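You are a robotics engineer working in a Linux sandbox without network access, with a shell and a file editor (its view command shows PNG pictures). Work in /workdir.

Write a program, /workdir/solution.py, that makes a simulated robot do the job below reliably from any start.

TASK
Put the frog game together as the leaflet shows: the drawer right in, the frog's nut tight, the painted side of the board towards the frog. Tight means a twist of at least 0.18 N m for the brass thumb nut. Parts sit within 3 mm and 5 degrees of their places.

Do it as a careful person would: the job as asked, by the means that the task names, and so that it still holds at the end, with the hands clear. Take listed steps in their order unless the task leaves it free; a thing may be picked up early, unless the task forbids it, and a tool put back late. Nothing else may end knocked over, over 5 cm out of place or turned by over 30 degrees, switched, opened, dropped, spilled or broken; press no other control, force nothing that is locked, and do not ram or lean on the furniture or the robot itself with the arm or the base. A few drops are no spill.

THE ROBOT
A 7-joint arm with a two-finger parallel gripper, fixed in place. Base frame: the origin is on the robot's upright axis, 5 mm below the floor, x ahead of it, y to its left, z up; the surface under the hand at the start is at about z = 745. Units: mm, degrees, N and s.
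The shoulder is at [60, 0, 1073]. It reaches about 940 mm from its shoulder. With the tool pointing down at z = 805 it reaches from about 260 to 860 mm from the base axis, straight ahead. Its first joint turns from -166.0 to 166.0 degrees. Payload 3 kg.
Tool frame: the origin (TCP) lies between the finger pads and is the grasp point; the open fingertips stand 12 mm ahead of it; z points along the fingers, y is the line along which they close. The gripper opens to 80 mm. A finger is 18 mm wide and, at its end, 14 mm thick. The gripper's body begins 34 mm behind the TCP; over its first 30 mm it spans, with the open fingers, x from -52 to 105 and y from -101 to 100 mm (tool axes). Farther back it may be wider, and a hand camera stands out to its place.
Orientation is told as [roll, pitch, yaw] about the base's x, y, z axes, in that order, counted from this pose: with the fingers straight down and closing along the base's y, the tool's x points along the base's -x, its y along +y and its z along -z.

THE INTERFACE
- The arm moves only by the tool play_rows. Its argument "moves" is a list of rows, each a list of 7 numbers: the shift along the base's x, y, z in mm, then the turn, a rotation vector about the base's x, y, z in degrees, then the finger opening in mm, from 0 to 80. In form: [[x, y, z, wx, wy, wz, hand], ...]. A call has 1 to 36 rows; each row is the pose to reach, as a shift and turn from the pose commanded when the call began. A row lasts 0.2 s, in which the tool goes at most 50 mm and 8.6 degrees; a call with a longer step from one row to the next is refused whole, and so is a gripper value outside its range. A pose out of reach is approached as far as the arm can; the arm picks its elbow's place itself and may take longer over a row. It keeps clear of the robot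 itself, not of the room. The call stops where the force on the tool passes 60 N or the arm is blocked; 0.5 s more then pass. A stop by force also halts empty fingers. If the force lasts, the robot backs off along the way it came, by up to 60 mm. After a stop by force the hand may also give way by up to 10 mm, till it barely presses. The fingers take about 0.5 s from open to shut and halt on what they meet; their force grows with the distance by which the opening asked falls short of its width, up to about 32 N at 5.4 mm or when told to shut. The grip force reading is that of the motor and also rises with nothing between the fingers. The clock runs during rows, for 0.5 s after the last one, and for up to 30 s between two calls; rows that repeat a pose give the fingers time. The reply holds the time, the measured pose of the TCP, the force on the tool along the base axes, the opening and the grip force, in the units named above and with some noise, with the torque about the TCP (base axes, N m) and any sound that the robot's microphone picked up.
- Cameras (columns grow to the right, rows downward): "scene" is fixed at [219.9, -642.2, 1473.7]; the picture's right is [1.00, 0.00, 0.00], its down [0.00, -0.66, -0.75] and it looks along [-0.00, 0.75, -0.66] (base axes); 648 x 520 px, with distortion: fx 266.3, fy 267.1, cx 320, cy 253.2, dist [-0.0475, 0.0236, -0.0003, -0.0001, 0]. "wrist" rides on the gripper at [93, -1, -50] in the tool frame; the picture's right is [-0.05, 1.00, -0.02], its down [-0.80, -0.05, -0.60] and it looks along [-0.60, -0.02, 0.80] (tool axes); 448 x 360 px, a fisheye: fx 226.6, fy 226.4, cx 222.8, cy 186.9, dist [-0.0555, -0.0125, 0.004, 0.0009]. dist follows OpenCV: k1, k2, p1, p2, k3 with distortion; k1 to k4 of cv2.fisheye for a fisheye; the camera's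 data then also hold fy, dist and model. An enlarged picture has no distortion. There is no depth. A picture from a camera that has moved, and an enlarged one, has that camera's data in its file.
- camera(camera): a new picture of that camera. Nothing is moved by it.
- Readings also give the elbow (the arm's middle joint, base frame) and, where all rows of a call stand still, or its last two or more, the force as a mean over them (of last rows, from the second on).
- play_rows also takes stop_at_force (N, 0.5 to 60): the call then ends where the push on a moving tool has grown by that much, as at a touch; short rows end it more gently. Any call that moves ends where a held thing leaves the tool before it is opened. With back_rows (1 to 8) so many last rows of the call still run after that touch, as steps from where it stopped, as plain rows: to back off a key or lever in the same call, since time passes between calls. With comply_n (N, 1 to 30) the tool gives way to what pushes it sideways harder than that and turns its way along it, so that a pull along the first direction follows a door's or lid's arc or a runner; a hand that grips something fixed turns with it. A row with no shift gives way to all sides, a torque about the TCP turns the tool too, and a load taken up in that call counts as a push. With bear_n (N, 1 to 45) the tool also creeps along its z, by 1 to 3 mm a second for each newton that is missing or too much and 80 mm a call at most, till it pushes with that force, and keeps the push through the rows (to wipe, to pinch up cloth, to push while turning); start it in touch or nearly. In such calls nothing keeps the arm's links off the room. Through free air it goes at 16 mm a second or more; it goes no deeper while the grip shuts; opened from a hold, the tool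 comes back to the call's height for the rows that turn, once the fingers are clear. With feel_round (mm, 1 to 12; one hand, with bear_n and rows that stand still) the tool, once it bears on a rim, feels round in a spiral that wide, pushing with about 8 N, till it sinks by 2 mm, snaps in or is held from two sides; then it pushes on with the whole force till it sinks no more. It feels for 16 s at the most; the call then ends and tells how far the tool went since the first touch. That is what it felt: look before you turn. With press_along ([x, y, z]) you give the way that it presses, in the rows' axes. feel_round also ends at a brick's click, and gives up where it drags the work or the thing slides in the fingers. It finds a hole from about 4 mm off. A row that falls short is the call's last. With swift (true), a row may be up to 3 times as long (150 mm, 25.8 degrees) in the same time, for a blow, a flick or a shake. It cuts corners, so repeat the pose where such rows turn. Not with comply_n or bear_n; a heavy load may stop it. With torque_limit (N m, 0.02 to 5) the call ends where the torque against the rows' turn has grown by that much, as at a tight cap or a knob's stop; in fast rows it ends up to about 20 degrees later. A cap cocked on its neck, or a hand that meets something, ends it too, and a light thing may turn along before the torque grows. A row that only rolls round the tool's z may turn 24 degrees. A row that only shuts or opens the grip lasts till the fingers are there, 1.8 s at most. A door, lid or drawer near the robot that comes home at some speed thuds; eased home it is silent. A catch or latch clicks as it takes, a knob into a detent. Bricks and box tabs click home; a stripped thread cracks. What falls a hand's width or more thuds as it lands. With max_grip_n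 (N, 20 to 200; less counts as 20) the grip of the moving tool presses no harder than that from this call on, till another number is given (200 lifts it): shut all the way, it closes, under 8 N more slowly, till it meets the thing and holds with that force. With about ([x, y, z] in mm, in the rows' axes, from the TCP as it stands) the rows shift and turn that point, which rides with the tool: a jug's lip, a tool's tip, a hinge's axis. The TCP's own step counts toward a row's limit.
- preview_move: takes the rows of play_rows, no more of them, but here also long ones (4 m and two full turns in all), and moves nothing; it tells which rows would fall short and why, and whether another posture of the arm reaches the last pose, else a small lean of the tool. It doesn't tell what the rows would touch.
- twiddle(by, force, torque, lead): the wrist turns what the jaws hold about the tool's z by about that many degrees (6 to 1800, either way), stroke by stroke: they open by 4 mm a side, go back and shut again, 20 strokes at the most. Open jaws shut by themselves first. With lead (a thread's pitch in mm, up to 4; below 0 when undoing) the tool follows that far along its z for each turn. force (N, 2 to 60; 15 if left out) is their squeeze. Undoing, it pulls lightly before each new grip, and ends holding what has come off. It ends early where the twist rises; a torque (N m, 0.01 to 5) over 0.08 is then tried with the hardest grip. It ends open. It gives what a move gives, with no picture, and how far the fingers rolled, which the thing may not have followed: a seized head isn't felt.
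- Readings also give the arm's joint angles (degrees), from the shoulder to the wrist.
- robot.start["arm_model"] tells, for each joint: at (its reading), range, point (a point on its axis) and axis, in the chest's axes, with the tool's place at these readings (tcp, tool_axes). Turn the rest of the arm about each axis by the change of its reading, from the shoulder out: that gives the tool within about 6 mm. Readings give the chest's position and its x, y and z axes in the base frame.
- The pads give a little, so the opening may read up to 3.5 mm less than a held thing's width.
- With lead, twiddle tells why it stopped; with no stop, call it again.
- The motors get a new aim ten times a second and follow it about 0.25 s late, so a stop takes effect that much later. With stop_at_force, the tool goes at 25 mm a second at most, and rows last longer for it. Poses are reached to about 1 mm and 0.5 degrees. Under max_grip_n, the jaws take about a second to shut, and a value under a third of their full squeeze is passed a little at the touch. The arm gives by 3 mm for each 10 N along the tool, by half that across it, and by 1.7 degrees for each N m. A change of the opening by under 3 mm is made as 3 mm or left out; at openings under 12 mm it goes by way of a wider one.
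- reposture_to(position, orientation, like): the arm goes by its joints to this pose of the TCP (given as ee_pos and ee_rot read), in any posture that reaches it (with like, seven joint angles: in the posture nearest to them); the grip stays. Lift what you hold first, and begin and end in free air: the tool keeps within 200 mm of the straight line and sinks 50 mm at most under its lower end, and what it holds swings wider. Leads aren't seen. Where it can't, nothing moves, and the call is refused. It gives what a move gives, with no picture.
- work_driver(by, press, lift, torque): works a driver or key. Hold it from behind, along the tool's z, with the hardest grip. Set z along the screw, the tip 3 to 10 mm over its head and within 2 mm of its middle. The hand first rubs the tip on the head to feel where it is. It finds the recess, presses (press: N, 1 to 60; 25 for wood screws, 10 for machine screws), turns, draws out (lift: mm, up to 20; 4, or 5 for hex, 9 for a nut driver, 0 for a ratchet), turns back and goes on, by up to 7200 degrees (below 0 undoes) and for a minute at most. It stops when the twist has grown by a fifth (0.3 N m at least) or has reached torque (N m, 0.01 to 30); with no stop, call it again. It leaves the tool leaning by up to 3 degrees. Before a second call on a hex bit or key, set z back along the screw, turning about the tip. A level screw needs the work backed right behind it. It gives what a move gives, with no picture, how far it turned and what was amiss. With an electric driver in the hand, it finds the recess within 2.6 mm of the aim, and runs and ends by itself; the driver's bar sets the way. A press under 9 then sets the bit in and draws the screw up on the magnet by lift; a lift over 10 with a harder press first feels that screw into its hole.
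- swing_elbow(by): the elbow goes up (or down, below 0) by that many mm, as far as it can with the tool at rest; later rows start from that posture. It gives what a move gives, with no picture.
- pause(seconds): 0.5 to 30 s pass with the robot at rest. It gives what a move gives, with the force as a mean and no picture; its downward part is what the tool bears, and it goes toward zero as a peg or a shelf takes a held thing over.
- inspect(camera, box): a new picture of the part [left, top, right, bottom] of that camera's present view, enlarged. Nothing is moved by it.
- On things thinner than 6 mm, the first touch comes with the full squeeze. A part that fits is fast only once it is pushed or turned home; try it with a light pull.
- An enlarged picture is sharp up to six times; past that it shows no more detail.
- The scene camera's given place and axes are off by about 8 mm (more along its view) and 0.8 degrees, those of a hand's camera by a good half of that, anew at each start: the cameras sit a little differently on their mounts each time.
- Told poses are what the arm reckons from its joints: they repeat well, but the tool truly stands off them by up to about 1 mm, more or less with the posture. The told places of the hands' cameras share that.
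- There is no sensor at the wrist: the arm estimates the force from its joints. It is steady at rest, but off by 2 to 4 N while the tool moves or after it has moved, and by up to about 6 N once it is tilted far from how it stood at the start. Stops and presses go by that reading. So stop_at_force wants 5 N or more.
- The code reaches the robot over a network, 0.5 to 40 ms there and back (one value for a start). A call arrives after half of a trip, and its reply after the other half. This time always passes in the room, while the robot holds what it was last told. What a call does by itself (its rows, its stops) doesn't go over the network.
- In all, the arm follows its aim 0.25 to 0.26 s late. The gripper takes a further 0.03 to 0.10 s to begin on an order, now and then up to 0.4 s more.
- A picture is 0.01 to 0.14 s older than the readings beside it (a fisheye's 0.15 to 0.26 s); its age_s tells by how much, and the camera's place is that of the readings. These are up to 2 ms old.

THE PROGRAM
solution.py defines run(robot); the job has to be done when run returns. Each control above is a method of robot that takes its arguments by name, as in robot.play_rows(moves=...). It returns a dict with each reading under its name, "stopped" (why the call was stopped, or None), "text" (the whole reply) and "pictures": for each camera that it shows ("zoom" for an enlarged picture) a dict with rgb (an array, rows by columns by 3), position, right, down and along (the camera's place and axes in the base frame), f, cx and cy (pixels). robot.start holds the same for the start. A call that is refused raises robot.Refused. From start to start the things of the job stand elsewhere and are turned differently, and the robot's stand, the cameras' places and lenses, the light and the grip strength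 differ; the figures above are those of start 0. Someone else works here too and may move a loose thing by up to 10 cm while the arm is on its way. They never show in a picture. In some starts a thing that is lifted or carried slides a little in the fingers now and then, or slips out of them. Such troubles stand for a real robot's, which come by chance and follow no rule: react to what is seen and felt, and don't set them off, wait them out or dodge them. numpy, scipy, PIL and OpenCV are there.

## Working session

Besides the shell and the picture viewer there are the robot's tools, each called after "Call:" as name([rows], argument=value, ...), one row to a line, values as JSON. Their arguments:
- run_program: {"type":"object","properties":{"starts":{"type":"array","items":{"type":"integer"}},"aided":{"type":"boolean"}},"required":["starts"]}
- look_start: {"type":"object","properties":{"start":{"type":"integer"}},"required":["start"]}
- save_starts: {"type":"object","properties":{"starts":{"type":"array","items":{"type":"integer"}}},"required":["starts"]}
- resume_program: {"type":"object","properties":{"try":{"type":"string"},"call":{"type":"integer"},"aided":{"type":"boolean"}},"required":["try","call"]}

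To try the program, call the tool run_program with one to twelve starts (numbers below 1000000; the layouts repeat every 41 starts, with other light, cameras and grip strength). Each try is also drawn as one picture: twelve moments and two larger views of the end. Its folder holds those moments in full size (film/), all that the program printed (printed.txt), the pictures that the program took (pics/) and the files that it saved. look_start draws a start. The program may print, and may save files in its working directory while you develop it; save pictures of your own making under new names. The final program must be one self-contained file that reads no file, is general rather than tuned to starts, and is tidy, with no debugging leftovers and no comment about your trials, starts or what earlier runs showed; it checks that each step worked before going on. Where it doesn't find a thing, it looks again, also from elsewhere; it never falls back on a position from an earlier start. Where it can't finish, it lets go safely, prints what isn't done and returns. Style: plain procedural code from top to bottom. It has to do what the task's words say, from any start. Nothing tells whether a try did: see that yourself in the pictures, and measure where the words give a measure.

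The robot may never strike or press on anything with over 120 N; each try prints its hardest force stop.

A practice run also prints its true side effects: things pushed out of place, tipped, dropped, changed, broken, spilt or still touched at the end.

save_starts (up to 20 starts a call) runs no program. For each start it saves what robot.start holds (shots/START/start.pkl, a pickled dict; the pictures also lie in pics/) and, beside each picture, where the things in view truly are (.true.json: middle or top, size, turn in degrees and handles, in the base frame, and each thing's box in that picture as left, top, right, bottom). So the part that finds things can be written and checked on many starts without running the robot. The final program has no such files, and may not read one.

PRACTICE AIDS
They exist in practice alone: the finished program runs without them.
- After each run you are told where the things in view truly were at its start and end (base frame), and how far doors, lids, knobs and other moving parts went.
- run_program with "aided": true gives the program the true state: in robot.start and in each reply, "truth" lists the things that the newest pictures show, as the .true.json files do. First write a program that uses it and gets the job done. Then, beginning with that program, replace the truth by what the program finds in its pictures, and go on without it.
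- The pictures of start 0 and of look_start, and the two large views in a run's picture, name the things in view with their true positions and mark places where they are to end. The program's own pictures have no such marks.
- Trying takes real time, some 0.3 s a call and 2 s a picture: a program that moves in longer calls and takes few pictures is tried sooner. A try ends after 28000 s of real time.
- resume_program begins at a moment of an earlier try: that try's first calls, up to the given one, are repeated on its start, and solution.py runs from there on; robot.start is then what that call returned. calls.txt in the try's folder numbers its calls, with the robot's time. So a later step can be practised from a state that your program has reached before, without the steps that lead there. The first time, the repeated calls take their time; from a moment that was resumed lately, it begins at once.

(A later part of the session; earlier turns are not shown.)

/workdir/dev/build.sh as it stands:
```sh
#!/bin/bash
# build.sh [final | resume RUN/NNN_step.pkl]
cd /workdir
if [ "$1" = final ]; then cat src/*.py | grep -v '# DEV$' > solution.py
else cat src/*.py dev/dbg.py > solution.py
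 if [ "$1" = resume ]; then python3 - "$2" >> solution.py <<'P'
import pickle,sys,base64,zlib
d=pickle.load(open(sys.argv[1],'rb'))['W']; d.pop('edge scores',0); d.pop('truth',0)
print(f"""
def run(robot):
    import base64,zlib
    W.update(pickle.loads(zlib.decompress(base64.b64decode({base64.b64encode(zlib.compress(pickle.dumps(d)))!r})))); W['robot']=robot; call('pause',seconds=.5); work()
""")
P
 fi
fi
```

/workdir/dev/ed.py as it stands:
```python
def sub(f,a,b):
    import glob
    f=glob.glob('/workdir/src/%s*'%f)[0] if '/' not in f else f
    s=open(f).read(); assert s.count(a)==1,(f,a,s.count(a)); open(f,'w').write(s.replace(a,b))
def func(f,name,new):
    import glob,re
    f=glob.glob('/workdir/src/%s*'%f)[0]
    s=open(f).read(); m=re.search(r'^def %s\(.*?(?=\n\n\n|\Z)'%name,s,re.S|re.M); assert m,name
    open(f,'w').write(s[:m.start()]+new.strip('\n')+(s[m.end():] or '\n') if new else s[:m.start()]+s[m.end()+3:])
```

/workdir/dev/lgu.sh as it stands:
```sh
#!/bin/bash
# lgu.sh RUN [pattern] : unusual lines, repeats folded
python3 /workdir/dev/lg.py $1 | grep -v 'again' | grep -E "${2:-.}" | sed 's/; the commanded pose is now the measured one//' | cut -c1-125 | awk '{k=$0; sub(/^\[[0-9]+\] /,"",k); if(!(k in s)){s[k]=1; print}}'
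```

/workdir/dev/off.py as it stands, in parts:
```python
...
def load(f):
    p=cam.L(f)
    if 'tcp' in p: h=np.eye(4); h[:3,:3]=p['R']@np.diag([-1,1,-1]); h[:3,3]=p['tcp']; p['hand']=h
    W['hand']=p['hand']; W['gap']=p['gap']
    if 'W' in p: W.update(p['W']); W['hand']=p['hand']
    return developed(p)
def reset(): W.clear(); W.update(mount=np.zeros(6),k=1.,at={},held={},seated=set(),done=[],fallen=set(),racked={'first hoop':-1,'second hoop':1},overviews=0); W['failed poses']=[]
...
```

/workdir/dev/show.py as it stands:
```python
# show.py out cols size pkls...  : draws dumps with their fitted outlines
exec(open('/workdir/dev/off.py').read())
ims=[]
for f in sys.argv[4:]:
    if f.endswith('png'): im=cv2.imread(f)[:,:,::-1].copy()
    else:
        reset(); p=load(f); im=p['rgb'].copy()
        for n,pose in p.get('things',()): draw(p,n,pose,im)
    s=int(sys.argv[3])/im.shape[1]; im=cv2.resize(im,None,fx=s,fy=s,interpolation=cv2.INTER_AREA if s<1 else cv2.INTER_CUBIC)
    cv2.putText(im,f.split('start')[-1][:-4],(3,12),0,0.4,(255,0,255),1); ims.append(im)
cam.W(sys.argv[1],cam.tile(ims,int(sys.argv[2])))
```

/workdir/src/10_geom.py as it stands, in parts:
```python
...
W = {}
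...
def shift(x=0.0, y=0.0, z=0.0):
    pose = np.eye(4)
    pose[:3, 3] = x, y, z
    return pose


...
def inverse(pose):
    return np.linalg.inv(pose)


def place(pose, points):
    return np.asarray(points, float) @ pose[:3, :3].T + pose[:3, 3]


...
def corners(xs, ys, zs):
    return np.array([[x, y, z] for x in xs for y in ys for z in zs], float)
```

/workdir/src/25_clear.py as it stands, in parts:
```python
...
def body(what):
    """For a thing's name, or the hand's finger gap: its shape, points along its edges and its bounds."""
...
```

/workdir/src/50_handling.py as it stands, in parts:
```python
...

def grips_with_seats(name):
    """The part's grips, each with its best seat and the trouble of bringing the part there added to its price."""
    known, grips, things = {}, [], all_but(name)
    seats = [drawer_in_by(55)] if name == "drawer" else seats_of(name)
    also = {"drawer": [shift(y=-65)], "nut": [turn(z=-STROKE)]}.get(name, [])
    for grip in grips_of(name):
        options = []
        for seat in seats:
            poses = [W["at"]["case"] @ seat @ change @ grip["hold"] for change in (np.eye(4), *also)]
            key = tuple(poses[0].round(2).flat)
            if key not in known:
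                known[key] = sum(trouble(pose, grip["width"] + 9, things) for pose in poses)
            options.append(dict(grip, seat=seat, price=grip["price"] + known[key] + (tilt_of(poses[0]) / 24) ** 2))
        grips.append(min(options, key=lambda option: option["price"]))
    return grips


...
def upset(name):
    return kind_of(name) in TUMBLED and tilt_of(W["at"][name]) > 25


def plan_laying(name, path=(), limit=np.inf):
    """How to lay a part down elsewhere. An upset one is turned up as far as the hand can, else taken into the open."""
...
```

```bash
cd /workdir && dev/lgu.sh 042_start107; grep -n -B1 -A1 reposture runs/042_start107/calls.txt | tr '\n' ';'; grep -E '^\[(43[5-9]|44[0-9]|45[0-9])\]' runs/041_start102/log.txt | cut -c1-100;  grep -E '^\[(43[0-9]|44[0-9]|450)\]' runs/041_start105/log.txt | cut -c1-100
```

```text
== 042_start107
[111] SHORT [56.8 37.4] [-20.4, 20.5, 55.5, 125.7, 155.1, -32.6, -178.0]
[148] play_rows row 6: TOUCH [520.9 306.3 869.7] [0.4 0.1 -1.4] gap 40.00 j 23.20 -186.10
[148] stuck frog 13.95
[150] lowered frog (0, 0) [-5.2 -1.9 -1.1 0.1 0.1 1.7]
[156] 156_look_case [-4.7 -1.5 -0.0 -0. 0. 1.12] 0.99
[263] twiddled 6.3 [0.3 -0.7 -0.3 0.0 0. -5.57] 38.10
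[281] stance [10.9 -10.9 89.51] 4 10.13
[290] 290_look_case [0.4 2.7 0.1 0. 0. -0.44] 0.92
[342] 342_held_first_hoop [-0.7 -0.4 -0.2 -0.0 -0.5 4.66] 0.77
[363] plan second hoop 31.4 (([0.6, 0., 65.3, 0., 12., 0.]), (180.0))
[378] play_rows row 5: the held thing left the tool ['heard: thud'] [692.2 220.3 964.2] [0.2 -0.5 -0.9] gap 0.00 j 19.30 -99.
[378] AMISS second hoop
[399] fallen second hoop 0.33
[409] lies second hoop [0.2 0.8 0.8 0.5 0.8] [715.1 197.0 756.7 91.2 -53.0 -75.14] 94.95
[409] aside second hoop 95 16 (30, ([649.8, 76.6, 756.7, 96.5, -26.1, -53.83]))
[420] grip second hoop 0.0 55.0 [0.3 0.1 -0.0 -0.1 -0.0 0.1] BAD
[441] fallen second hoop 0.48
[450] lies second hoop [0.1 0.8 0.8 0.4 0.8] [715.0 197.0 756.8 91.8 -53.1 -74.85] 95.47
[450] aside second hoop 95 16 (29, ([649.8, 76.6, 756.8, 97.1, -26.1, -53.64]))
[460] grip second hoop 0.0 55.0 [0.3 -0.1 -0.3 -0.3 0.3 -0.33] BAD
[491] lies second hoop [0.2 0.8 0.8 0.5 0.4] [715.1 197.1 757.1 91.6 -52.9 -75.14] 95.20
[491] aside second hoop 95 16 (35, ([649.8, 76.6, 757.1, 96.9, -26.0, -53.89]))
[502] grip second hoop 0.0 55.0 [-0.1 0.2 -0.1 -0.1 0.1 -0.15] BAD
[523] fallen second hoop 0.35
[533] lies second hoop [0.1 0.8 0.8 0.4 0.8] [715.3 197.2 756.9 91.2 -53.0 -75.23] 94.92
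[533] aside second hoop 95 16 (36, ([649.8, 76.6, 756.9, 82.6, 47.3, 13.71]))
[546] grip second hoop 0.0 55.0 [0.1 0.0 -0.1 0.2 0.0 0.16] BAD
[568] fallen second hoop 0.47
[577] lies second hoop [0.2 0.8 0.8 0.4 0.8] [714.5 196.1 756.8 91.3 -52.4 -74.31] 94.97
[577] aside second hoop 95 16 (40, ([649.8, 76.6, 756.8, 96.5, -25.6, -52.97]))
[594] play_rows row 16: TOUCH [612.6 31.8 759.7] [0.2 -1.5 -1.6] gap 6.20 j 68.30 -107.80
[606] lies second hoop [0.1 0.7 0.7 0.7 0.8] [656.5 73.4 744.5 82.2 -42.3 -43.92] 89.51
[606] aside second hoop 0 16 (18, ([649.8, 76.6, 741.9, -0., -0., -150.]))
[622] play_rows row 22: the held thing left the tool [] [656. 65. 826.3] [-0.1 1.4 -0.6] gap 0.00 j 55.40 59.40
[643] fallen second hoop 0.20
[653] lies second hoop [0.7 0.1 0.1 0.1 0.7] [655.9 78.0 741.9 0. 0. 30.86] 0.00
[669] play_rows row 27: TOUCH [655.6 79.4 806.9] [-0.5 0.3 -0.5] gap 46.50 j 76.80 -70.70
[693] fallen second hoop 0.31
[703] lies second hoop [0.7 0.1 0.1 0.1 0.7] [655.9 78.5 743. 0.3 0.1 30.33] 0.37
107-107 224.9 s play_rows;108:108 230.6 s reposture_to;109-109 233.2 s play_rows;[438] 438_held_first_hoop [ 0.09 -0.06  0.21 -0.03  0.29  0.54] 0.61
[440] 440_look_case [-0.18  0.05  0.05  0.   -0.    0.11] 0.76
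[445] play_rows stopped in row 6: the force on the tool changed by as much as was asked; the command
[445] stuck first hoop 9.08
[446] play_rows stopped in row 2: it sank and bears again, or is held from two sides; the commanded 
[447] play_rows stopped in row 3: the force on the tool changed by as much as was asked; the command
[447] lowered first hoop (0, 0) [-0.51 -1.4   0.28  0.36  0.01  1.25]
[453] 453_look_case [-0.   -0.57 -0.5   0.    0.   -0.24] 0.94
[455] sits first hoop 0.65 2.40 4.97 False
[455] AMISS first hoop
[433] 433_held_first_hoop [ 0.22  0.07  0.14  0.02  0.21 -0.35] 0.65
[435] 435_look_case [-0.13 -0.21  0.01  0.   -0.    0.12] 0.72
[440] play_rows stopped in row 7: the force on the tool changed by as much as was asked; the command
[440] stuck first hoop 8.85
[442] play_rows stopped in row 4: the force on the tool changed by as much as was asked; the command
[442] lowered first hoop (0, 0) [ 0.63 -4.26  0.25 -0.17  0.2   1.07]
[448] 448_look_case [-1.03 -0.73 -0.21 -0.    0.    1.62] 0.93
[450] sits first hoop 0.73 0.46 0.03 False
[450] plan second hoop 5.32 (array([  0.  ,   0.  ,  42.08,   0.  ,   0.  , -90.  ]), np.float64(0.0
```

```bash
cd /workdir && ls runs/042_start107/4[01]*.pkl; python3 dev/show.py /tmp/a.png 4 330 runs/042_start107/409_lies*.pkl $(ls runs/042_start107/41*look*.pkl | tail -1)
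```

```text
runs/042_start107/409_lies0_second_hoop.pkl
runs/042_start107/409_lies1_second_hoop.pkl
runs/042_start107/409_lies2_second_hoop.pkl
runs/042_start107/409_step_second_hoop.pkl
runs/042_start107/412_look_second_hoop.pkl
runs/042_start107/415_look_second_hoop.pkl
```

View /tmp/a.png

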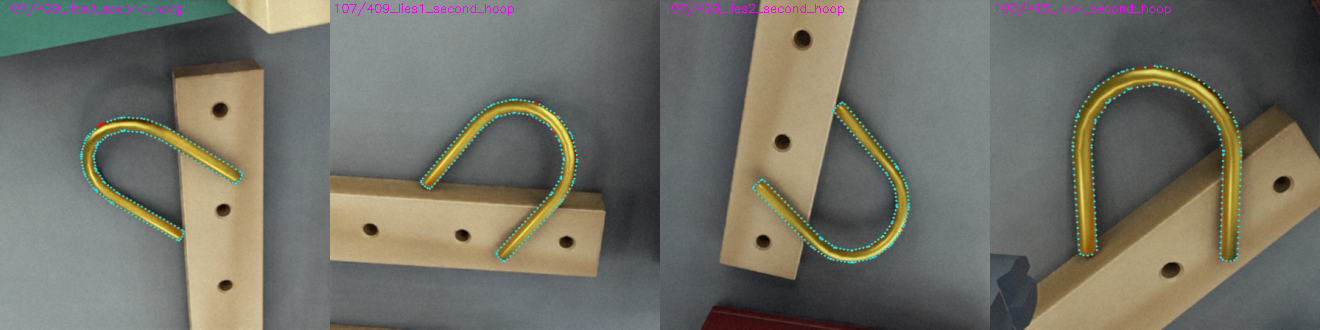

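```bash
cd /workdir && cat > /tmp/t.py <<'E'
exec(open('/workdir/dev/off.py').read())
fs=sorted(glob.glob('/workdir/runs/042_start107/[45]*_step_second_hoop.pkl'))+sorted(glob.glob('/workdir/runs/0[234]*/*_lies2_*.pkl'))
for f in fs:
    reset(); p=load(f); n='second hoop' if 'step' in f else p['things'][0][0]
    if 'step' not in f: W['at'][n]=p['things'][0][1]
    if not upset(n): continue
    try: pl=plan_laying(n)
    except Exception as e: continue
    if not pl: print(f,'none'); continue
    g=pl[0]; x,y,z=place(inverse(g['take']),body(n)[1]*W['k']).T
    w=[np.ptp(np.r_[0,y[(np.abs(x)<11)&(z>-d)&(np.abs(y)<g['width']/2+1)]]) for d in (14,12,10)]
    print(f[14:-4],round(g['width']),np.array(w))
E
timeout 560 python3 /tmp/t.py | grep -v ^aside | awk '{d=$2-$4; if (NR<7 || d>2.5) print}' | tail -30
```

```text
Traceback (most recent call last):
  File "/tmp/t.py", line 4, in <module>
    reset(); p=load(f); n='second hoop' if 'step' in f else p['things'][0][0]
               ~~~~^^^
  File "<string>", line 11, in load
  File "/workdir/src/30_pictures.py", line 71, in developed
    pic["image"] = image / W[cast]
                   ~~~~~~^~~~~~~~~
ValueError: operands could not be broadcast together with shapes (360,448,0) (3,) 
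```

```bash
cd /workdir && sed -i "s/reset(); p=load(f);/reset(); p=pickle.load(open(f,'rb')); W.update(p['W']);/; s/print(f\[14:-4\],round(g\['width'\]),np.array(w))/print(f[14:-4],round(g['width']),*np.round(w))/" /tmp/t.py; timeout 560 python3 /tmp/t.py | grep -v ^aside | awk '{d=$2-$4; if (NR<7 || d>2.5) print} END{print NR}' | tail -30
```

```text
042_start107/409_step_second_hoop 55 0.0 0.0 0.0
042_start107/450_step_second_hoop 55 0.0 0.0 0.0
042_start107/491_step_second_hoop 55 20.0 0.0 0.0
042_start107/533_step_second_hoop 55 0.0 0.0 0.0
042_start107/577_step_second_hoop 12 12.0 12.0 12.0
022_start27/165_lies2_frog 39 39.0 39.0 39.0
029_start55/465_lies2_frog 18 18.0 14.0 14.0
042_start107/409_lies2_second_hoop 55 0.0 0.0 0.0
042_start107/450_lies2_second_hoop 55 0.0 0.0 0.0
042_start107/491_lies2_second_hoop 55 20.0 0.0 0.0
042_start107/533_lies2_second_hoop 55 0.0 0.0 0.0
60
```

```bash
cd /workdir && python3 - <<'E'
exec(open('dev/ed.py').read())
func('50','grip_from','''
def grip_from(name, hand, span, price):
    """The grip on what lies between the fingers at a pose of the hand, raised till their tips clear the table."""
    def between_pads(pose, depth):
        x, y, z = place(inverse(pose) @ W["at"][name], body(name)[1] * W["k"]).T
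        y = y[(np.abs(x) < 11) & (np.abs(y) < span) & (z > -depth)]
        return (np.ptp(y), (y.min() + y.max()) / 2) if len(y) else (0, 0)

    width, middle = between_pads(hand, 14)
    hand = hand @ shift(y=middle)
    tips = place(hand, corners((-9.3, 9.3), (-width / 2 - 23, width / 2 + 23), [-12.2]))
    rise = max(0, W["table"] + 1 - tips[:, 2].min())
    holds = width < 70 and between_pads(shift(z=rise) @ hand, 12)[0] > max(1, width - 5)
    take = inverse(W["at"][name]) @ shift(z=rise) @ hand
    return {"take": take, "hold": take, "width": width, "price": price + rise if holds else np.inf, "loose": True}
''')
E
timeout 560 python3 /tmp/t.py | grep -v ^aside | awk '{d=$2-$4; if (NR<7 || d>2.5 || $2=="none") print} END{print NR}' | tail -30; dev/build.sh
```

```text
042_start107/409_step_second_hoop 9 9.0 9.0 9.0
042_start107/450_step_second_hoop 9 9.0 9.0 9.0
042_start107/491_step_second_hoop 55 54.0 52.0 25.0
042_start107/533_step_second_hoop 9 9.0 9.0 9.0
042_start107/577_step_second_hoop 12 12.0 12.0 12.0
022_start27/165_lies2_frog 39 39.0 39.0 39.0
/workdir/runs/027_start36/720_lies2_first_hoop.pkl none
/workdir/runs/027_start36/806_lies2_first_hoop.pkl none
029_start55/465_lies2_frog 18 18.0 14.0 14.0
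042_start107/491_lies2_second_hoop 55 54.0 52.0 25.0
60
```

```bash
cd /workdir && (OMP_NUM_THREADS=1 timeout 550 python3 dev/simdrop.py 21 40 > /tmp/d1.txt 2>&1 & OMP_NUM_THREADS=1 timeout 550 python3 dev/simdrop.py 22 40 > /tmp/d2.txt 2>&1; wait); cut -c1-170 /tmp/d1.txt /tmp/d2.txt
```

```text
026_start34 frog 9 True 7s aside-frog(136:16) aside-frog(36:16) frog:1 !pick_up:37-frog
026_start28 first hoop 1 False 7s aside-first hoop(90:0) first:inf aside-first hoop(90:0) first:inf
good 39
022_start21 frog 5 True 1s aside-frog(24:16) frog:1 !pick_up:53-frog
026_start39 first hoop 1 False 6s aside-first hoop(90:0) first:inf aside-first hoop(90:0) first:inf
good 39
```

```bash
cd /workdir && cat > /tmp/t2.py <<'E'
exec(open('/workdir/dev/off.py').read())
s=open('/tmp/src_036/50_handling.py').read(); exec(s[s.index('def grip_from'):s.index('def grips_with_seats')])
for f in ('720','806'):
    reset(); p=pickle.load(open(f'/workdir/runs/027_start36/{f}_lies2_first_hoop.pkl','rb')); W.update(p['W']); n='first hoop'; W['at'][n]=p['things'][0][1]
    print(bool(plan_laying(n)))
E
python3 /tmp/t2.py; python3 dev/show.py /tmp/a.png 3 400 runs/027_start36/720_lies2_first_hoop.pkl; python3 - <<'E'
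import cv2,numpy as np
ims=[cv2.imread(f) for f in ('/tmp/d21.png','/tmp/d22.png')]
ims=[i[:,:i.shape[1]//4] for i in ims]+[cv2.imread('/tmp/a.png')[:,:400]]
cv2.imwrite('/tmp/a.png',np.hstack([cv2.resize(i,(int(i.shape[1]*300/i.shape[0]),300)) for i in ims]))
E
```

```text
False
False
```

View /tmp/a.png

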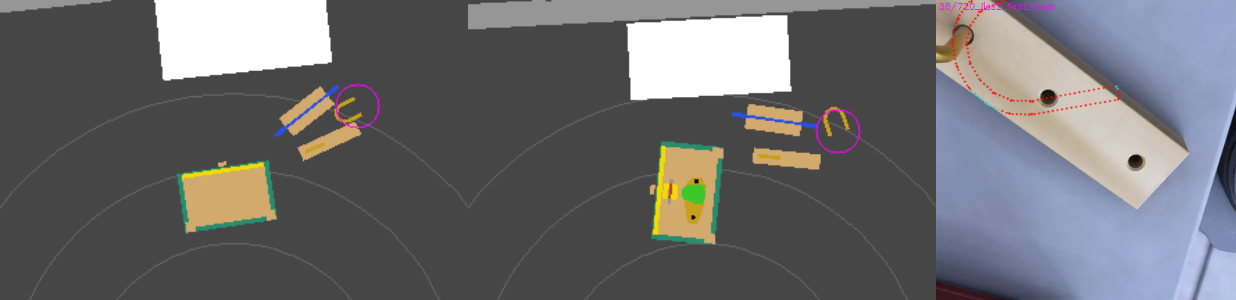

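Call:
run_program(starts=[108,109,110,111,112,113,114,115,116,117,118,119])

```text
start 108: the program ran to its end; ended at 826 s after 430 calls; force stops 0; side effects: none; picture: runs/043_start108/film.png
truly, at the start (base frame, mm): frog game case middle [572.0, 251.0, 795.0], turned -58.0 degrees; scoring drawer middle [310.0, 426.0, 761.0], turned -178.0 degrees; green frog middle [473.0, 74.0, 767.0], turned -58.0 degrees; paddle wheel middle [386.0, 146.0, 752.0], turned 180.0 degrees; painted back board middle [790.0, 71.0, 801.0], turned 130.0 degrees; brass hoop middle [620.0, 74.0, 775.0], turned 150.0 degrees; brass hoop middle [692.0, 32.0, 775.0], turned 150.0 degrees; brass thumb nut middle [575.0, -64.0, 746.0], turned -108.0 degrees; drilled block middle [656.0, 53.0, 748.0], turned -30.0 degrees; grooved block middle [790.0, 71.0, 752.0], turned -50.0 degrees
truly, at the end (base frame, mm): frog game case middle [526.0, 295.0, 795.0], turned -118.0 degrees; scoring drawer middle [514.0, 301.0, 769.0], turned -118.0 degrees; green frog middle [531.0, 275.0, 831.0], turned -118.0 degrees; paddle wheel middle [488.0, 314.0, 830.0], turned -118.0 degrees; painted back board middle [580.0, 266.0, 859.0], turned -118.0 degrees; brass hoop middle [454.0, 249.0, 824.0], turned 62.0 degrees; brass hoop middle [523.0, 381.0, 824.0], turned 62.0 degrees; brass thumb nut middle [515.0, 236.0, 814.0], turned 29.0 degrees; leaflet middle [747.0, 451.0, 881.0], turned -48.0 degrees; drilled block middle [656.0, 52.0, 748.0], turned -30.0 degrees; grooved block middle [790.0, 71.0, 752.0], turned -50.0 degrees

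start 109: the program ran to its end; ended at 845 s after 422 calls; force stops 0; side effects: none; picture: runs/043_start109/film.png
truly, at the start (base frame, mm): frog game case middle [695.0, 314.0, 789.0], turned -68.0 degrees; scoring drawer middle [492.0, 594.0, 753.0], turned -141.0 degrees; green frog middle [599.0, 47.0, 760.0], turned -19.0 degrees; paddle wheel middle [465.0, 192.0, 744.0], turned 147.0 degrees; painted back board middle [883.0, 29.0, 795.0], turned 124.0 degrees; brass hoop middle [757.0, -24.0, 769.0], turned 83.0 degrees; brass hoop middle [746.0, -111.0, 769.0], turned 83.0 degrees; brass thumb nut middle [697.0, -99.0, 738.0], turned -132.0 degrees
truly, at the end (base frame, mm): frog game case middle [661.0, 333.0, 789.0], turned -84.0 degrees; scoring drawer middle [648.0, 331.0, 762.0], turned -84.0 degrees; green frog middle [678.0, 319.0, 827.0], turned -84.0 degrees; paddle wheel middle [617.0, 329.0, 826.0], turned 96.0 degrees; painted back board middle [726.0, 340.0, 857.0], turned -84.0 degrees; brass hoop middle [626.0, 251.0, 819.0], turned -84.0 degrees; brass hoop middle [609.0, 406.0, 819.0], turned -84.0 degrees; brass thumb nut middle [687.0, 275.0, 809.0], turned 33.0 degrees; leaflet middle [943.0, 390.0, 856.0], turned -57.0 degrees

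start 110: the program ran to its end; ended at 871 s after 424 calls; force stops 0; side effects: none; picture: runs/043_start110/film.png
truly, at the start (base frame, mm): frog game case middle [511.0, 333.0, 804.0], turned 120.0 degrees; scoring drawer middle [449.0, 637.0, 767.0], turned 141.0 degrees; green frog middle [636.0, 117.0, 774.0], turned 9.0 degrees; paddle wheel middle [637.0, 430.0, 758.0], turned -100.0 degrees; painted back board middle [780.0, 293.0, 810.0], turned 165.0 degrees; brass hoop middle [714.0, 218.0, 783.0], turned 151.0 degrees; brass hoop middle [790.0, 176.0, 783.0], turned 151.0 degrees; brass thumb nut middle [768.0, -19.0, 753.0], turned 113.0 degrees
truly, at the end (base frame, mm): frog game case middle [400.0, 405.0, 804.0], turned 137.0 degrees; scoring drawer middle [409.0, 415.0, 776.0], turned 137.0 degrees; green frog middle [378.0, 405.0, 841.0], turned 137.0 degrees; paddle wheel middle [429.0, 438.0, 840.0], turned 138.0 degrees; painted back board middle [356.0, 357.0, 871.0], turned 137.0 degrees; brass hoop middle [373.0, 490.0, 834.0], turned -43.0 degrees; brass hoop middle [487.0, 385.0, 834.0], turned 137.0 degrees; brass thumb nut middle [343.0, 432.0, 824.0], turned 60.0 degrees; grooved block middle [780.0, 293.0, 759.0], turned -15.0 degrees; leaflet middle [845.0, 550.0, 883.0], turned -48.0 degrees; drilled block middle [751.0, 198.0, 755.0], turned -29.0 degrees

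start 111: the program ran to its end; ended at 1166 s after 557 calls; force stops 0; side effects: none; picture: runs/043_start111/film.png
truly, at the start (base frame, mm): frog game case middle [513.0, 472.0, 796.0], turned 38.0 degrees; scoring drawer middle [338.0, 607.0, 760.0], turned 137.0 degrees; green frog middle [545.0, 264.0, 767.0], turned 32.0 degrees; paddle wheel middle [649.0, 352.0, 751.0], turned -69.0 degrees; painted back board middle [784.0, 276.0, 802.0], turned 124.0 degrees; brass hoop middle [671.0, 207.0, 776.0], turned 151.0 degrees; brass hoop middle [747.0, 166.0, 776.0], turned 151.0 degrees; brass thumb nut middle [692.0, 47.0, 746.0], turned -113.0 degrees; drilled block middle [709.0, 187.0, 748.0], turned -29.0 degrees
truly, at the end (base frame, mm): frog game case middle [468.0, 420.0, 796.0], turned -130.0 degrees; scoring drawer middle [458.0, 429.0, 769.0], turned -130.0 degrees; green frog middle [469.0, 398.0, 834.0], turned -130.0 degrees; paddle wheel middle [435.0, 449.0, 832.0], turned 50.0 degrees; painted back board middle [517.0, 378.0, 863.0], turned -130.0 degrees; brass hoop middle [385.0, 390.0, 826.0], turned -130.0 degrees; brass hoop middle [485.0, 507.0, 826.0], turned -130.0 degrees; brass thumb nut middle [444.0, 362.0, 816.0], turned -89.0 degrees; leaflet middle [774.0, 595.0, 871.0], turned -50.0 degrees

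start 112: the program ran to its end; ended at 1607 s after 772 calls; force stops 0; side effects: none; picture: runs/043_start112/film.png
truly, at the start (base frame, mm): frog game case middle [96.0, 628.0, 803.0], turned -1.0 degrees; scoring drawer middle [-308.0, 634.0, 764.0], turned 133.0 degrees; green frog middle [172.0, 400.0, 771.0], turned 147.0 degrees; paddle wheel middle [63.0, 449.0, 754.0], turned -70.0 degrees; painted back board middle [369.0, 706.0, 810.0], turned 145.0 degrees; brass hoop middle [321.0, 565.0, 781.0], turned 4.0 degrees; brass hoop middle [414.0, 572.0, 781.0], turned -175.0 degrees; brass thumb nut middle [348.0, 336.0, 748.0], turned 53.0 degrees; drilled block middle [367.0, 568.0, 750.0], turned 5.0 degrees; grooved block middle [369.0, 706.0, 754.0], turned -35.0 degrees
truly, at the end (base frame, mm): frog game case middle [-87.0, 637.0, 803.0], turned 82.0 degrees; scoring drawer middle [-73.0, 635.0, 773.0], turned 82.0 degrees; green frog middle [-101.0, 656.0, 843.0], turned 82.0 degrees; paddle wheel middle [-41.0, 632.0, 842.0], turned 82.0 degrees; painted back board middle [-157.0, 646.0, 875.0], turned 82.0 degrees; brass hoop middle [-52.0, 548.0, 835.0], turned 83.0 degrees; brass hoop middle [-30.0, 714.0, 835.0], turned -98.0 degrees; brass thumb nut middle [-99.0, 704.0, 824.0], turned 141.0 degrees; leaflet middle [0.0, 889.0, 864.0], turned -1.0 degrees; drilled block middle [367.0, 568.0, 750.0], turned 5.0 degrees

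start 113: the program ran to its end; ended at 866 s after 440 calls; force stops 0; side effects: none; picture: runs/043_start113/film.png
truly, at the start (base frame, mm): frog game case middle [532.0, 251.0, 803.0], turned -18.0 degrees; scoring drawer middle [285.0, 366.0, 767.0], turned -120.0 degrees; green frog middle [579.0, -11.0, 774.0], turned -43.0 degrees; paddle wheel middle [390.0, 506.0, 758.0], turned 137.0 degrees; painted back board middle [782.0, 100.0, 809.0], turned 105.0 degrees; brass hoop middle [677.0, 54.0, 783.0], turned 143.0 degrees; brass hoop middle [747.0, 2.0, 783.0], turned 143.0 degrees; brass thumb nut middle [685.0, -55.0, 752.0], turned -95.0 degrees; leaflet middle [655.0, 495.0, 877.0], turned -46.0 degrees
truly, at the end (base frame, mm): frog game case middle [535.0, 255.0, 803.0], turned -17.0 degrees; scoring drawer middle [532.0, 243.0, 776.0], turned -17.0 degrees; green frog middle [555.0, 265.0, 841.0], turned -17.0 degrees; paddle wheel middle [523.0, 213.0, 839.0], turned 163.0 degrees; painted back board middle [553.0, 317.0, 870.0], turned -17.0 degrees; brass hoop middle [596.0, 192.0, 833.0], turned 163.0 degrees; brass hoop middle [449.0, 236.0, 833.0], turned 163.0 degrees; brass thumb nut middle [598.0, 256.0, 823.0], turned -33.0 degrees; drilled block middle [713.0, 27.0, 754.0], turned -37.0 degrees; leaflet middle [655.0, 495.0, 877.0], turned -46.0 degrees; grooved block middle [782.0, 100.0, 758.0], turned -75.0 degrees

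start 114: the program ran to its end; ended at 940 s after 462 calls; force stops 0; side effects: none; picture: runs/043_start114/film.png
truly, at the start (base frame, mm): frog game case middle [561.0, 488.0, 801.0], turned 155.0 degrees; scoring drawer middle [275.0, 646.0, 765.0], turned 17.0 degrees; green frog middle [549.0, 290.0, 772.0], turned 146.0 degrees; paddle wheel middle [460.0, 758.0, 756.0], turned -109.0 degrees; painted back board middle [761.0, 326.0, 808.0], turned 143.0 degrees; brass hoop middle [661.0, 300.0, 781.0], turned 127.0 degrees; brass hoop middle [714.0, 230.0, 781.0], turned 127.0 degrees; brass thumb nut middle [583.0, 173.0, 750.0], turned -131.0 degrees
truly, at the end (base frame, mm): frog game case middle [470.0, 472.0, 801.0], turned -149.0 degrees; scoring drawer middle [463.0, 483.0, 774.0], turned -149.0 degrees; green frog middle [465.0, 451.0, 839.0], turned -148.0 degrees; paddle wheel middle [448.0, 509.0, 838.0], turned -149.0 degrees; painted back board middle [504.0, 417.0, 869.0], turned -149.0 degrees; brass hoop middle [381.0, 469.0, 831.0], turned -149.0 degrees; brass hoop middle [515.0, 548.0, 831.0], turned -149.0 degrees; brass thumb nut middle [429.0, 424.0, 821.0], turned 136.0 degrees; leaflet middle [792.0, 623.0, 872.0], turned -47.0 degrees; drilled block middle [688.0, 265.0, 752.0], turned -53.0 degrees; grooved block middle [761.0, 326.0, 756.0], turned -37.0 degrees

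start 115: the program ran to its end; ended at 803 s after 401 calls; force stops 0; side effects: none; picture: runs/043_start115/film.png
truly, at the start (base frame, mm): frog game case middle [542.0, 417.0, 796.0], turned -125.0 degrees; scoring drawer middle [396.0, 689.0, 756.0], turned -141.0 degrees; green frog middle [619.0, 233.0, 764.0], turned 136.0 degrees; paddle wheel middle [325.0, 472.0, 746.0], turned -32.0 degrees; painted back board middle [840.0, 388.0, 803.0], turned 175.0 degrees; brass hoop middle [694.0, 300.0, 774.0], turned 142.0 degrees; brass hoop middle [771.0, 241.0, 774.0], turned 142.0 degrees; brass thumb nut middle [746.0, 177.0, 740.0], turned -163.0 degrees
truly, at the end (base frame, mm): frog game case middle [566.0, 466.0, 796.0], turned -134.0 degrees; scoring drawer middle [556.0, 477.0, 766.0], turned -134.0 degrees; green frog middle [566.0, 441.0, 838.0], turned -134.0 degrees; paddle wheel middle [532.0, 500.0, 837.0], turned -134.0 degrees; painted back board middle [618.0, 414.0, 871.0], turned -134.0 degrees; brass hoop middle [471.0, 438.0, 830.0], turned -134.0 degrees; brass hoop middle [592.0, 561.0, 830.0], turned -134.0 degrees; brass thumb nut middle [535.0, 403.0, 818.0], turned -153.0 degrees; leaflet middle [735.0, 707.0, 864.0], turned -45.0 degrees; drilled block middle [733.0, 270.0, 742.0], turned -38.0 degrees

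start 116: the program ran to its end; ended at 1192 s after 562 calls; force stops 0; side effects: none; picture: runs/043_start116/film.png
truly, at the start (base frame, mm): frog game case middle [525.0, 230.0, 791.0], turned 49.0 degrees; scoring drawer middle [240.0, 423.0, 754.0], turned -62.0 degrees; green frog middle [558.0, 28.0, 761.0], turned 92.0 degrees; paddle wheel middle [492.0, 393.0, 745.0], turned -75.0 degrees; painted back board middle [800.0, 7.0, 797.0], turned -89.0 degrees; brass hoop middle [658.0, 44.0, 770.0], turned 116.0 degrees; brass hoop middle [697.0, -35.0, 770.0], turned 116.0 degrees; brass thumb nut middle [646.0, -73.0, 739.0], turned -121.0 degrees
truly, at the end (base frame, mm): frog game case middle [444.0, 171.0, 791.0], turned -150.0 degrees; scoring drawer middle [438.0, 183.0, 763.0], turned -150.0 degrees; green frog middle [438.0, 150.0, 828.0], turned -150.0 degrees; paddle wheel middle [423.0, 210.0, 827.0], turned 30.0 degrees; painted back board middle [476.0, 114.0, 858.0], turned -150.0 degrees; brass hoop middle [355.0, 170.0, 821.0], turned -150.0 degrees; brass hoop middle [490.0, 248.0, 821.0], turned -150.0 degrees; brass thumb nut middle [402.0, 124.0, 811.0], turned 105.0 degrees; leaflet middle [681.0, 450.0, 857.0], turned -50.0 degrees

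start 117: the program ran to its end; ended at 871 s after 425 calls; force stops 0; side effects: none; picture: runs/043_start117/film.png
truly, at the start (base frame, mm): frog game case middle [518.0, 356.0, 800.0], turned 147.0 degrees; scoring drawer middle [300.0, 620.0, 761.0], turned -180.0 degrees; green frog middle [580.0, 41.0, 768.0], turned -14.0 degrees; paddle wheel middle [381.0, 270.0, 751.0], turned -23.0 degrees; painted back board middle [846.0, 206.0, 806.0], turned 120.0 degrees; brass hoop middle [685.0, 195.0, 777.0], turned 140.0 degrees; brass hoop middle [757.0, 135.0, 777.0], turned 140.0 degrees; brass thumb nut middle [650.0, 105.0, 745.0], turned -42.0 degrees; drilled block middle [721.0, 165.0, 747.0], turned -40.0 degrees
truly, at the end (base frame, mm): frog game case middle [577.0, 354.0, 800.0], turned -140.0 degrees; scoring drawer middle [568.0, 365.0, 770.0], turned -140.0 degrees; green frog middle [574.0, 330.0, 840.0], turned -140.0 degrees; paddle wheel middle [546.0, 390.0, 839.0], turned 40.0 degrees; painted back board middle [621.0, 299.0, 872.0], turned -140.0 degrees; brass hoop middle [482.0, 337.0, 832.0], turned -140.0 degrees; brass hoop middle [611.0, 444.0, 832.0], turned -140.0 degrees; brass thumb nut middle [540.0, 296.0, 821.0], turned 120.0 degrees; leaflet middle [740.0, 596.0, 860.0], turned -41.0 degrees; drilled block middle [721.0, 164.0, 747.0], turned -40.0 degrees; grooved block middle [846.0, 206.0, 751.0], turned -59.0 degrees

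start 118: the program ran to its end; ended at 966 s after 483 calls; force stops 0; side effects: none; picture: runs/043_start118/film.png
truly, at the start (base frame, mm): frog game case middle [304.0, 487.0, 801.0], turned -105.0 degrees; scoring drawer middle [65.0, 689.0, 762.0], turned -30.0 degrees; green frog middle [581.0, 409.0, 770.0], turned -48.0 degrees; paddle wheel middle [340.0, 673.0, 753.0], turned 70.0 degrees; painted back board middle [714.0, 429.0, 807.0], turned 149.0 degrees; brass hoop middle [446.0, 239.0, 779.0], turned -150.0 degrees; brass hoop middle [526.0, 285.0, 779.0], turned 31.0 degrees; brass thumb nut middle [568.0, 165.0, 747.0], turned 129.0 degrees; drilled block middle [486.0, 262.0, 749.0], turned 30.0 degrees
truly, at the end (base frame, mm): frog game case middle [350.0, 418.0, 801.0], turned -70.0 degrees; scoring drawer middle [337.0, 414.0, 772.0], turned -70.0 degrees; green frog middle [371.0, 407.0, 841.0], turned -71.0 degrees; paddle wheel middle [307.0, 402.0, 839.0], turned -70.0 degrees; painted back board middle [416.0, 440.0, 872.0], turned -70.0 degrees; brass hoop middle [279.0, 480.0, 833.0], turned 110.0 degrees; brass hoop middle [334.0, 325.0, 833.0], turned -70.0 degrees; brass thumb nut middle [391.0, 365.0, 822.0], turned -124.0 degrees; drilled block middle [486.0, 262.0, 749.0], turned 30.0 degrees

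start 119: the program ran to its end; ended at 1333 s after 655 calls; force stops 0; side effects: rana frog was dropped, not set down; picture: runs/043_start119/film.png
truly, at the start (base frame, mm): frog game case middle [580.0, 358.0, 787.0], turned -142.0 degrees; scoring drawer middle [326.0, 595.0, 751.0], turned 114.0 degrees; green frog middle [628.0, 91.0, 758.0], turned -9.0 degrees; paddle wheel middle [403.0, 430.0, 743.0], turned -157.0 degrees; painted back board middle [770.0, 184.0, 793.0], turned 146.0 degrees; brass hoop middle [644.0, 195.0, 767.0], turned 141.0 degrees; brass hoop middle [710.0, 141.0, 767.0], turned 141.0 degrees; brass thumb nut middle [717.0, -22.0, 737.0], turned 93.0 degrees; drilled block middle [677.0, 168.0, 739.0], turned -39.0 degrees; grooved block middle [770.0, 184.0, 743.0], turned -34.0 degrees
truly, at the end (base frame, mm): frog game case middle [600.0, 420.0, 787.0], turned -48.0 degrees; scoring drawer middle [591.0, 411.0, 760.0], turned -48.0 degrees; green frog middle [224.0, 25.0, 73.0], turned -4.0 degrees; paddle wheel middle [403.0, 430.0, 743.0], turned -157.0 degrees; painted back board middle [770.0, 184.0, 793.0], turned 146.0 degrees; brass hoop middle [644.0, 195.0, 767.0], turned 141.0 degrees; brass hoop middle [710.0, 141.0, 767.0], turned 141.0 degrees; brass thumb nut middle [717.0, -22.0, 737.0], turned 93.0 degrees; leaflet middle [784.0, 509.0, 859.0], turned -48.0 degrees; drilled block middle [677.0, 168.0, 739.0], turned -39.0 degrees; grooved block middle [770.0, 184.0, 743.0], turned -34.0 degrees
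Not fitted: frog, nut, wheel, first hoop, second hoop, board
```

```bash
cd /workdir; dev/lgu.sh 043_start119 | head -32; dev/lgu.sh '043_start1*' 'AMISS|left the|blocked|SHORT|BAD|==' | cut -c1-100 | head -30
```

```text
== 043_start119
[52] [-3.8 4.1 10.6 0.1 -0.0 0.27] 0.95 730.91 0.46 0.15 0.83 0.74 0.83 0.69 0.89
[52] room 50.43 13.24 517.30
[52] slide 20 180.00
[67] room 18.15 18.15 18.15
[100] stance [10.9 -10.9 89.51] 4 7.80
[109] 109_look_case [0.2 2.5 0.2 -0. -0. 0.1] 0.93
[126] play_rows row 6: the held thing left the tool ['heard: thud'] [621.8 130.6 917.] [-0.2 -1. -0.1] gap 0.00 j 15.30 -57.2
[126] AMISS frog
[127] play_rows None ['heard: thud'] [621.6 130.5 916.8] [0.1 0.1 0.6] gap 10.00 j 15.30 -57.30
[147] fallen frog 0.08
[157] lies frog [0.0 0.2 0.0 0.0 0.0 0.0 0.0 0.0 0.1 0.0 0.] [669.8 161.4 755.6 82.4 -22.4 -41.67] 83.11
[162] sits frog 0.05 1.05 0.00 False
[167] sits frog 0.00 0.00 0.00 False
[172] sits frog 0.03 1.09 0.00 False
[202] lies frog [0.0 0.0 0.0 0.0 0.0 0.0 0.0 0. 0.0 0.1 0.0] [577.0 384.1 784.9 -39.6 124.7 45.35] 124.17
[207] sits frog 0.05 0.78 0.00 False
[217] sits frog 0.02 0.38 0.00 False
[247] lies frog [0.0 0.0 0.0 0.0 0.0 0.0 0.0 0.0 0.0 0.0 0.0] [548.3 427.1 755.6 -58.3 80.4 -72.44] 90.49
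[252] sits frog 0.05 0.90 0.00 False
[257] sits frog 0.02 0.51 0.00 False
[262] sits frog 0.05 0.94 0.01 False
[293] lies frog [0.0 0.0 0.0 0.0 0.0 0.0 0.0 0.0 0.0 0.0 0.0] [578.3 412.0 782.4 -58.5 135.5 27.84] 143.51
[298] sits frog 0.04 0.87 0.00 False
[303] sits frog 0.01 0.40 0.00 False
[308] sits frog 0.05 0.67 0.00 False
[338] lies frog [0. 0.0 0.0 0.0 0.0 0.0 0.0 0. 0. 0.0 0.0] [547.7 427.5 755.7 -58.6 80.8 -71.31] 91.14
[343] sits frog 0.02 0.33 0.00 False
[353] sits frog 0.05 0.85 0.00 False
[383] lies frog [0.0 0.0 0.0 0.0 0.0 0.0 0.0 0. 0. 0.0 0.0] [572.1 405.1 779.9 -57.5 129.1 33.78] 136.39
[388] sits frog 0.07 0.83 0.00 False
[393] sits frog 0.01 0.43 0.00 False
== 043_start108
== 043_start109
[58] AMISS drawer
== 043_start110
== 043_start111
[428] AMISS first hoop
== 043_start112
[436] play_rows row 18: the held thing left the tool ['heard: thud'] [29.3 712.7 939.9] [-0.7 -0.1 -
[436] AMISS second hoop
[509] play_rows row 17: the held thing left the tool ['heard: thud'] [147.9 545.9 937.] [-1.7 0.5 -2
[638] play_rows row 28: the held thing left the tool ['heard: thud'] [136. 485.9 937.7] [1.8 0.7 -1.
== 043_start113
== 043_start114
== 043_start115
== 043_start116
[236] play_rows row 7: the held thing left the tool [] [646.6 -73.2 780.9] [0.5 0.3 0.7] gap 0.00 j 
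[236] AMISS nut
== 043_start117
== 043_start118
[310] play_rows row 7: the held thing left the tool [] [342.2 672.3 789.6] [0.4 -0.1 -1.] gap 28.60 
[310] AMISS wheel
== 043_start119
[126] play_rows row 6: the held thing left the tool ['heard: thud'] [621.8 130.6 917.] [-0.2 -1. -0.
[126] AMISS frog
```

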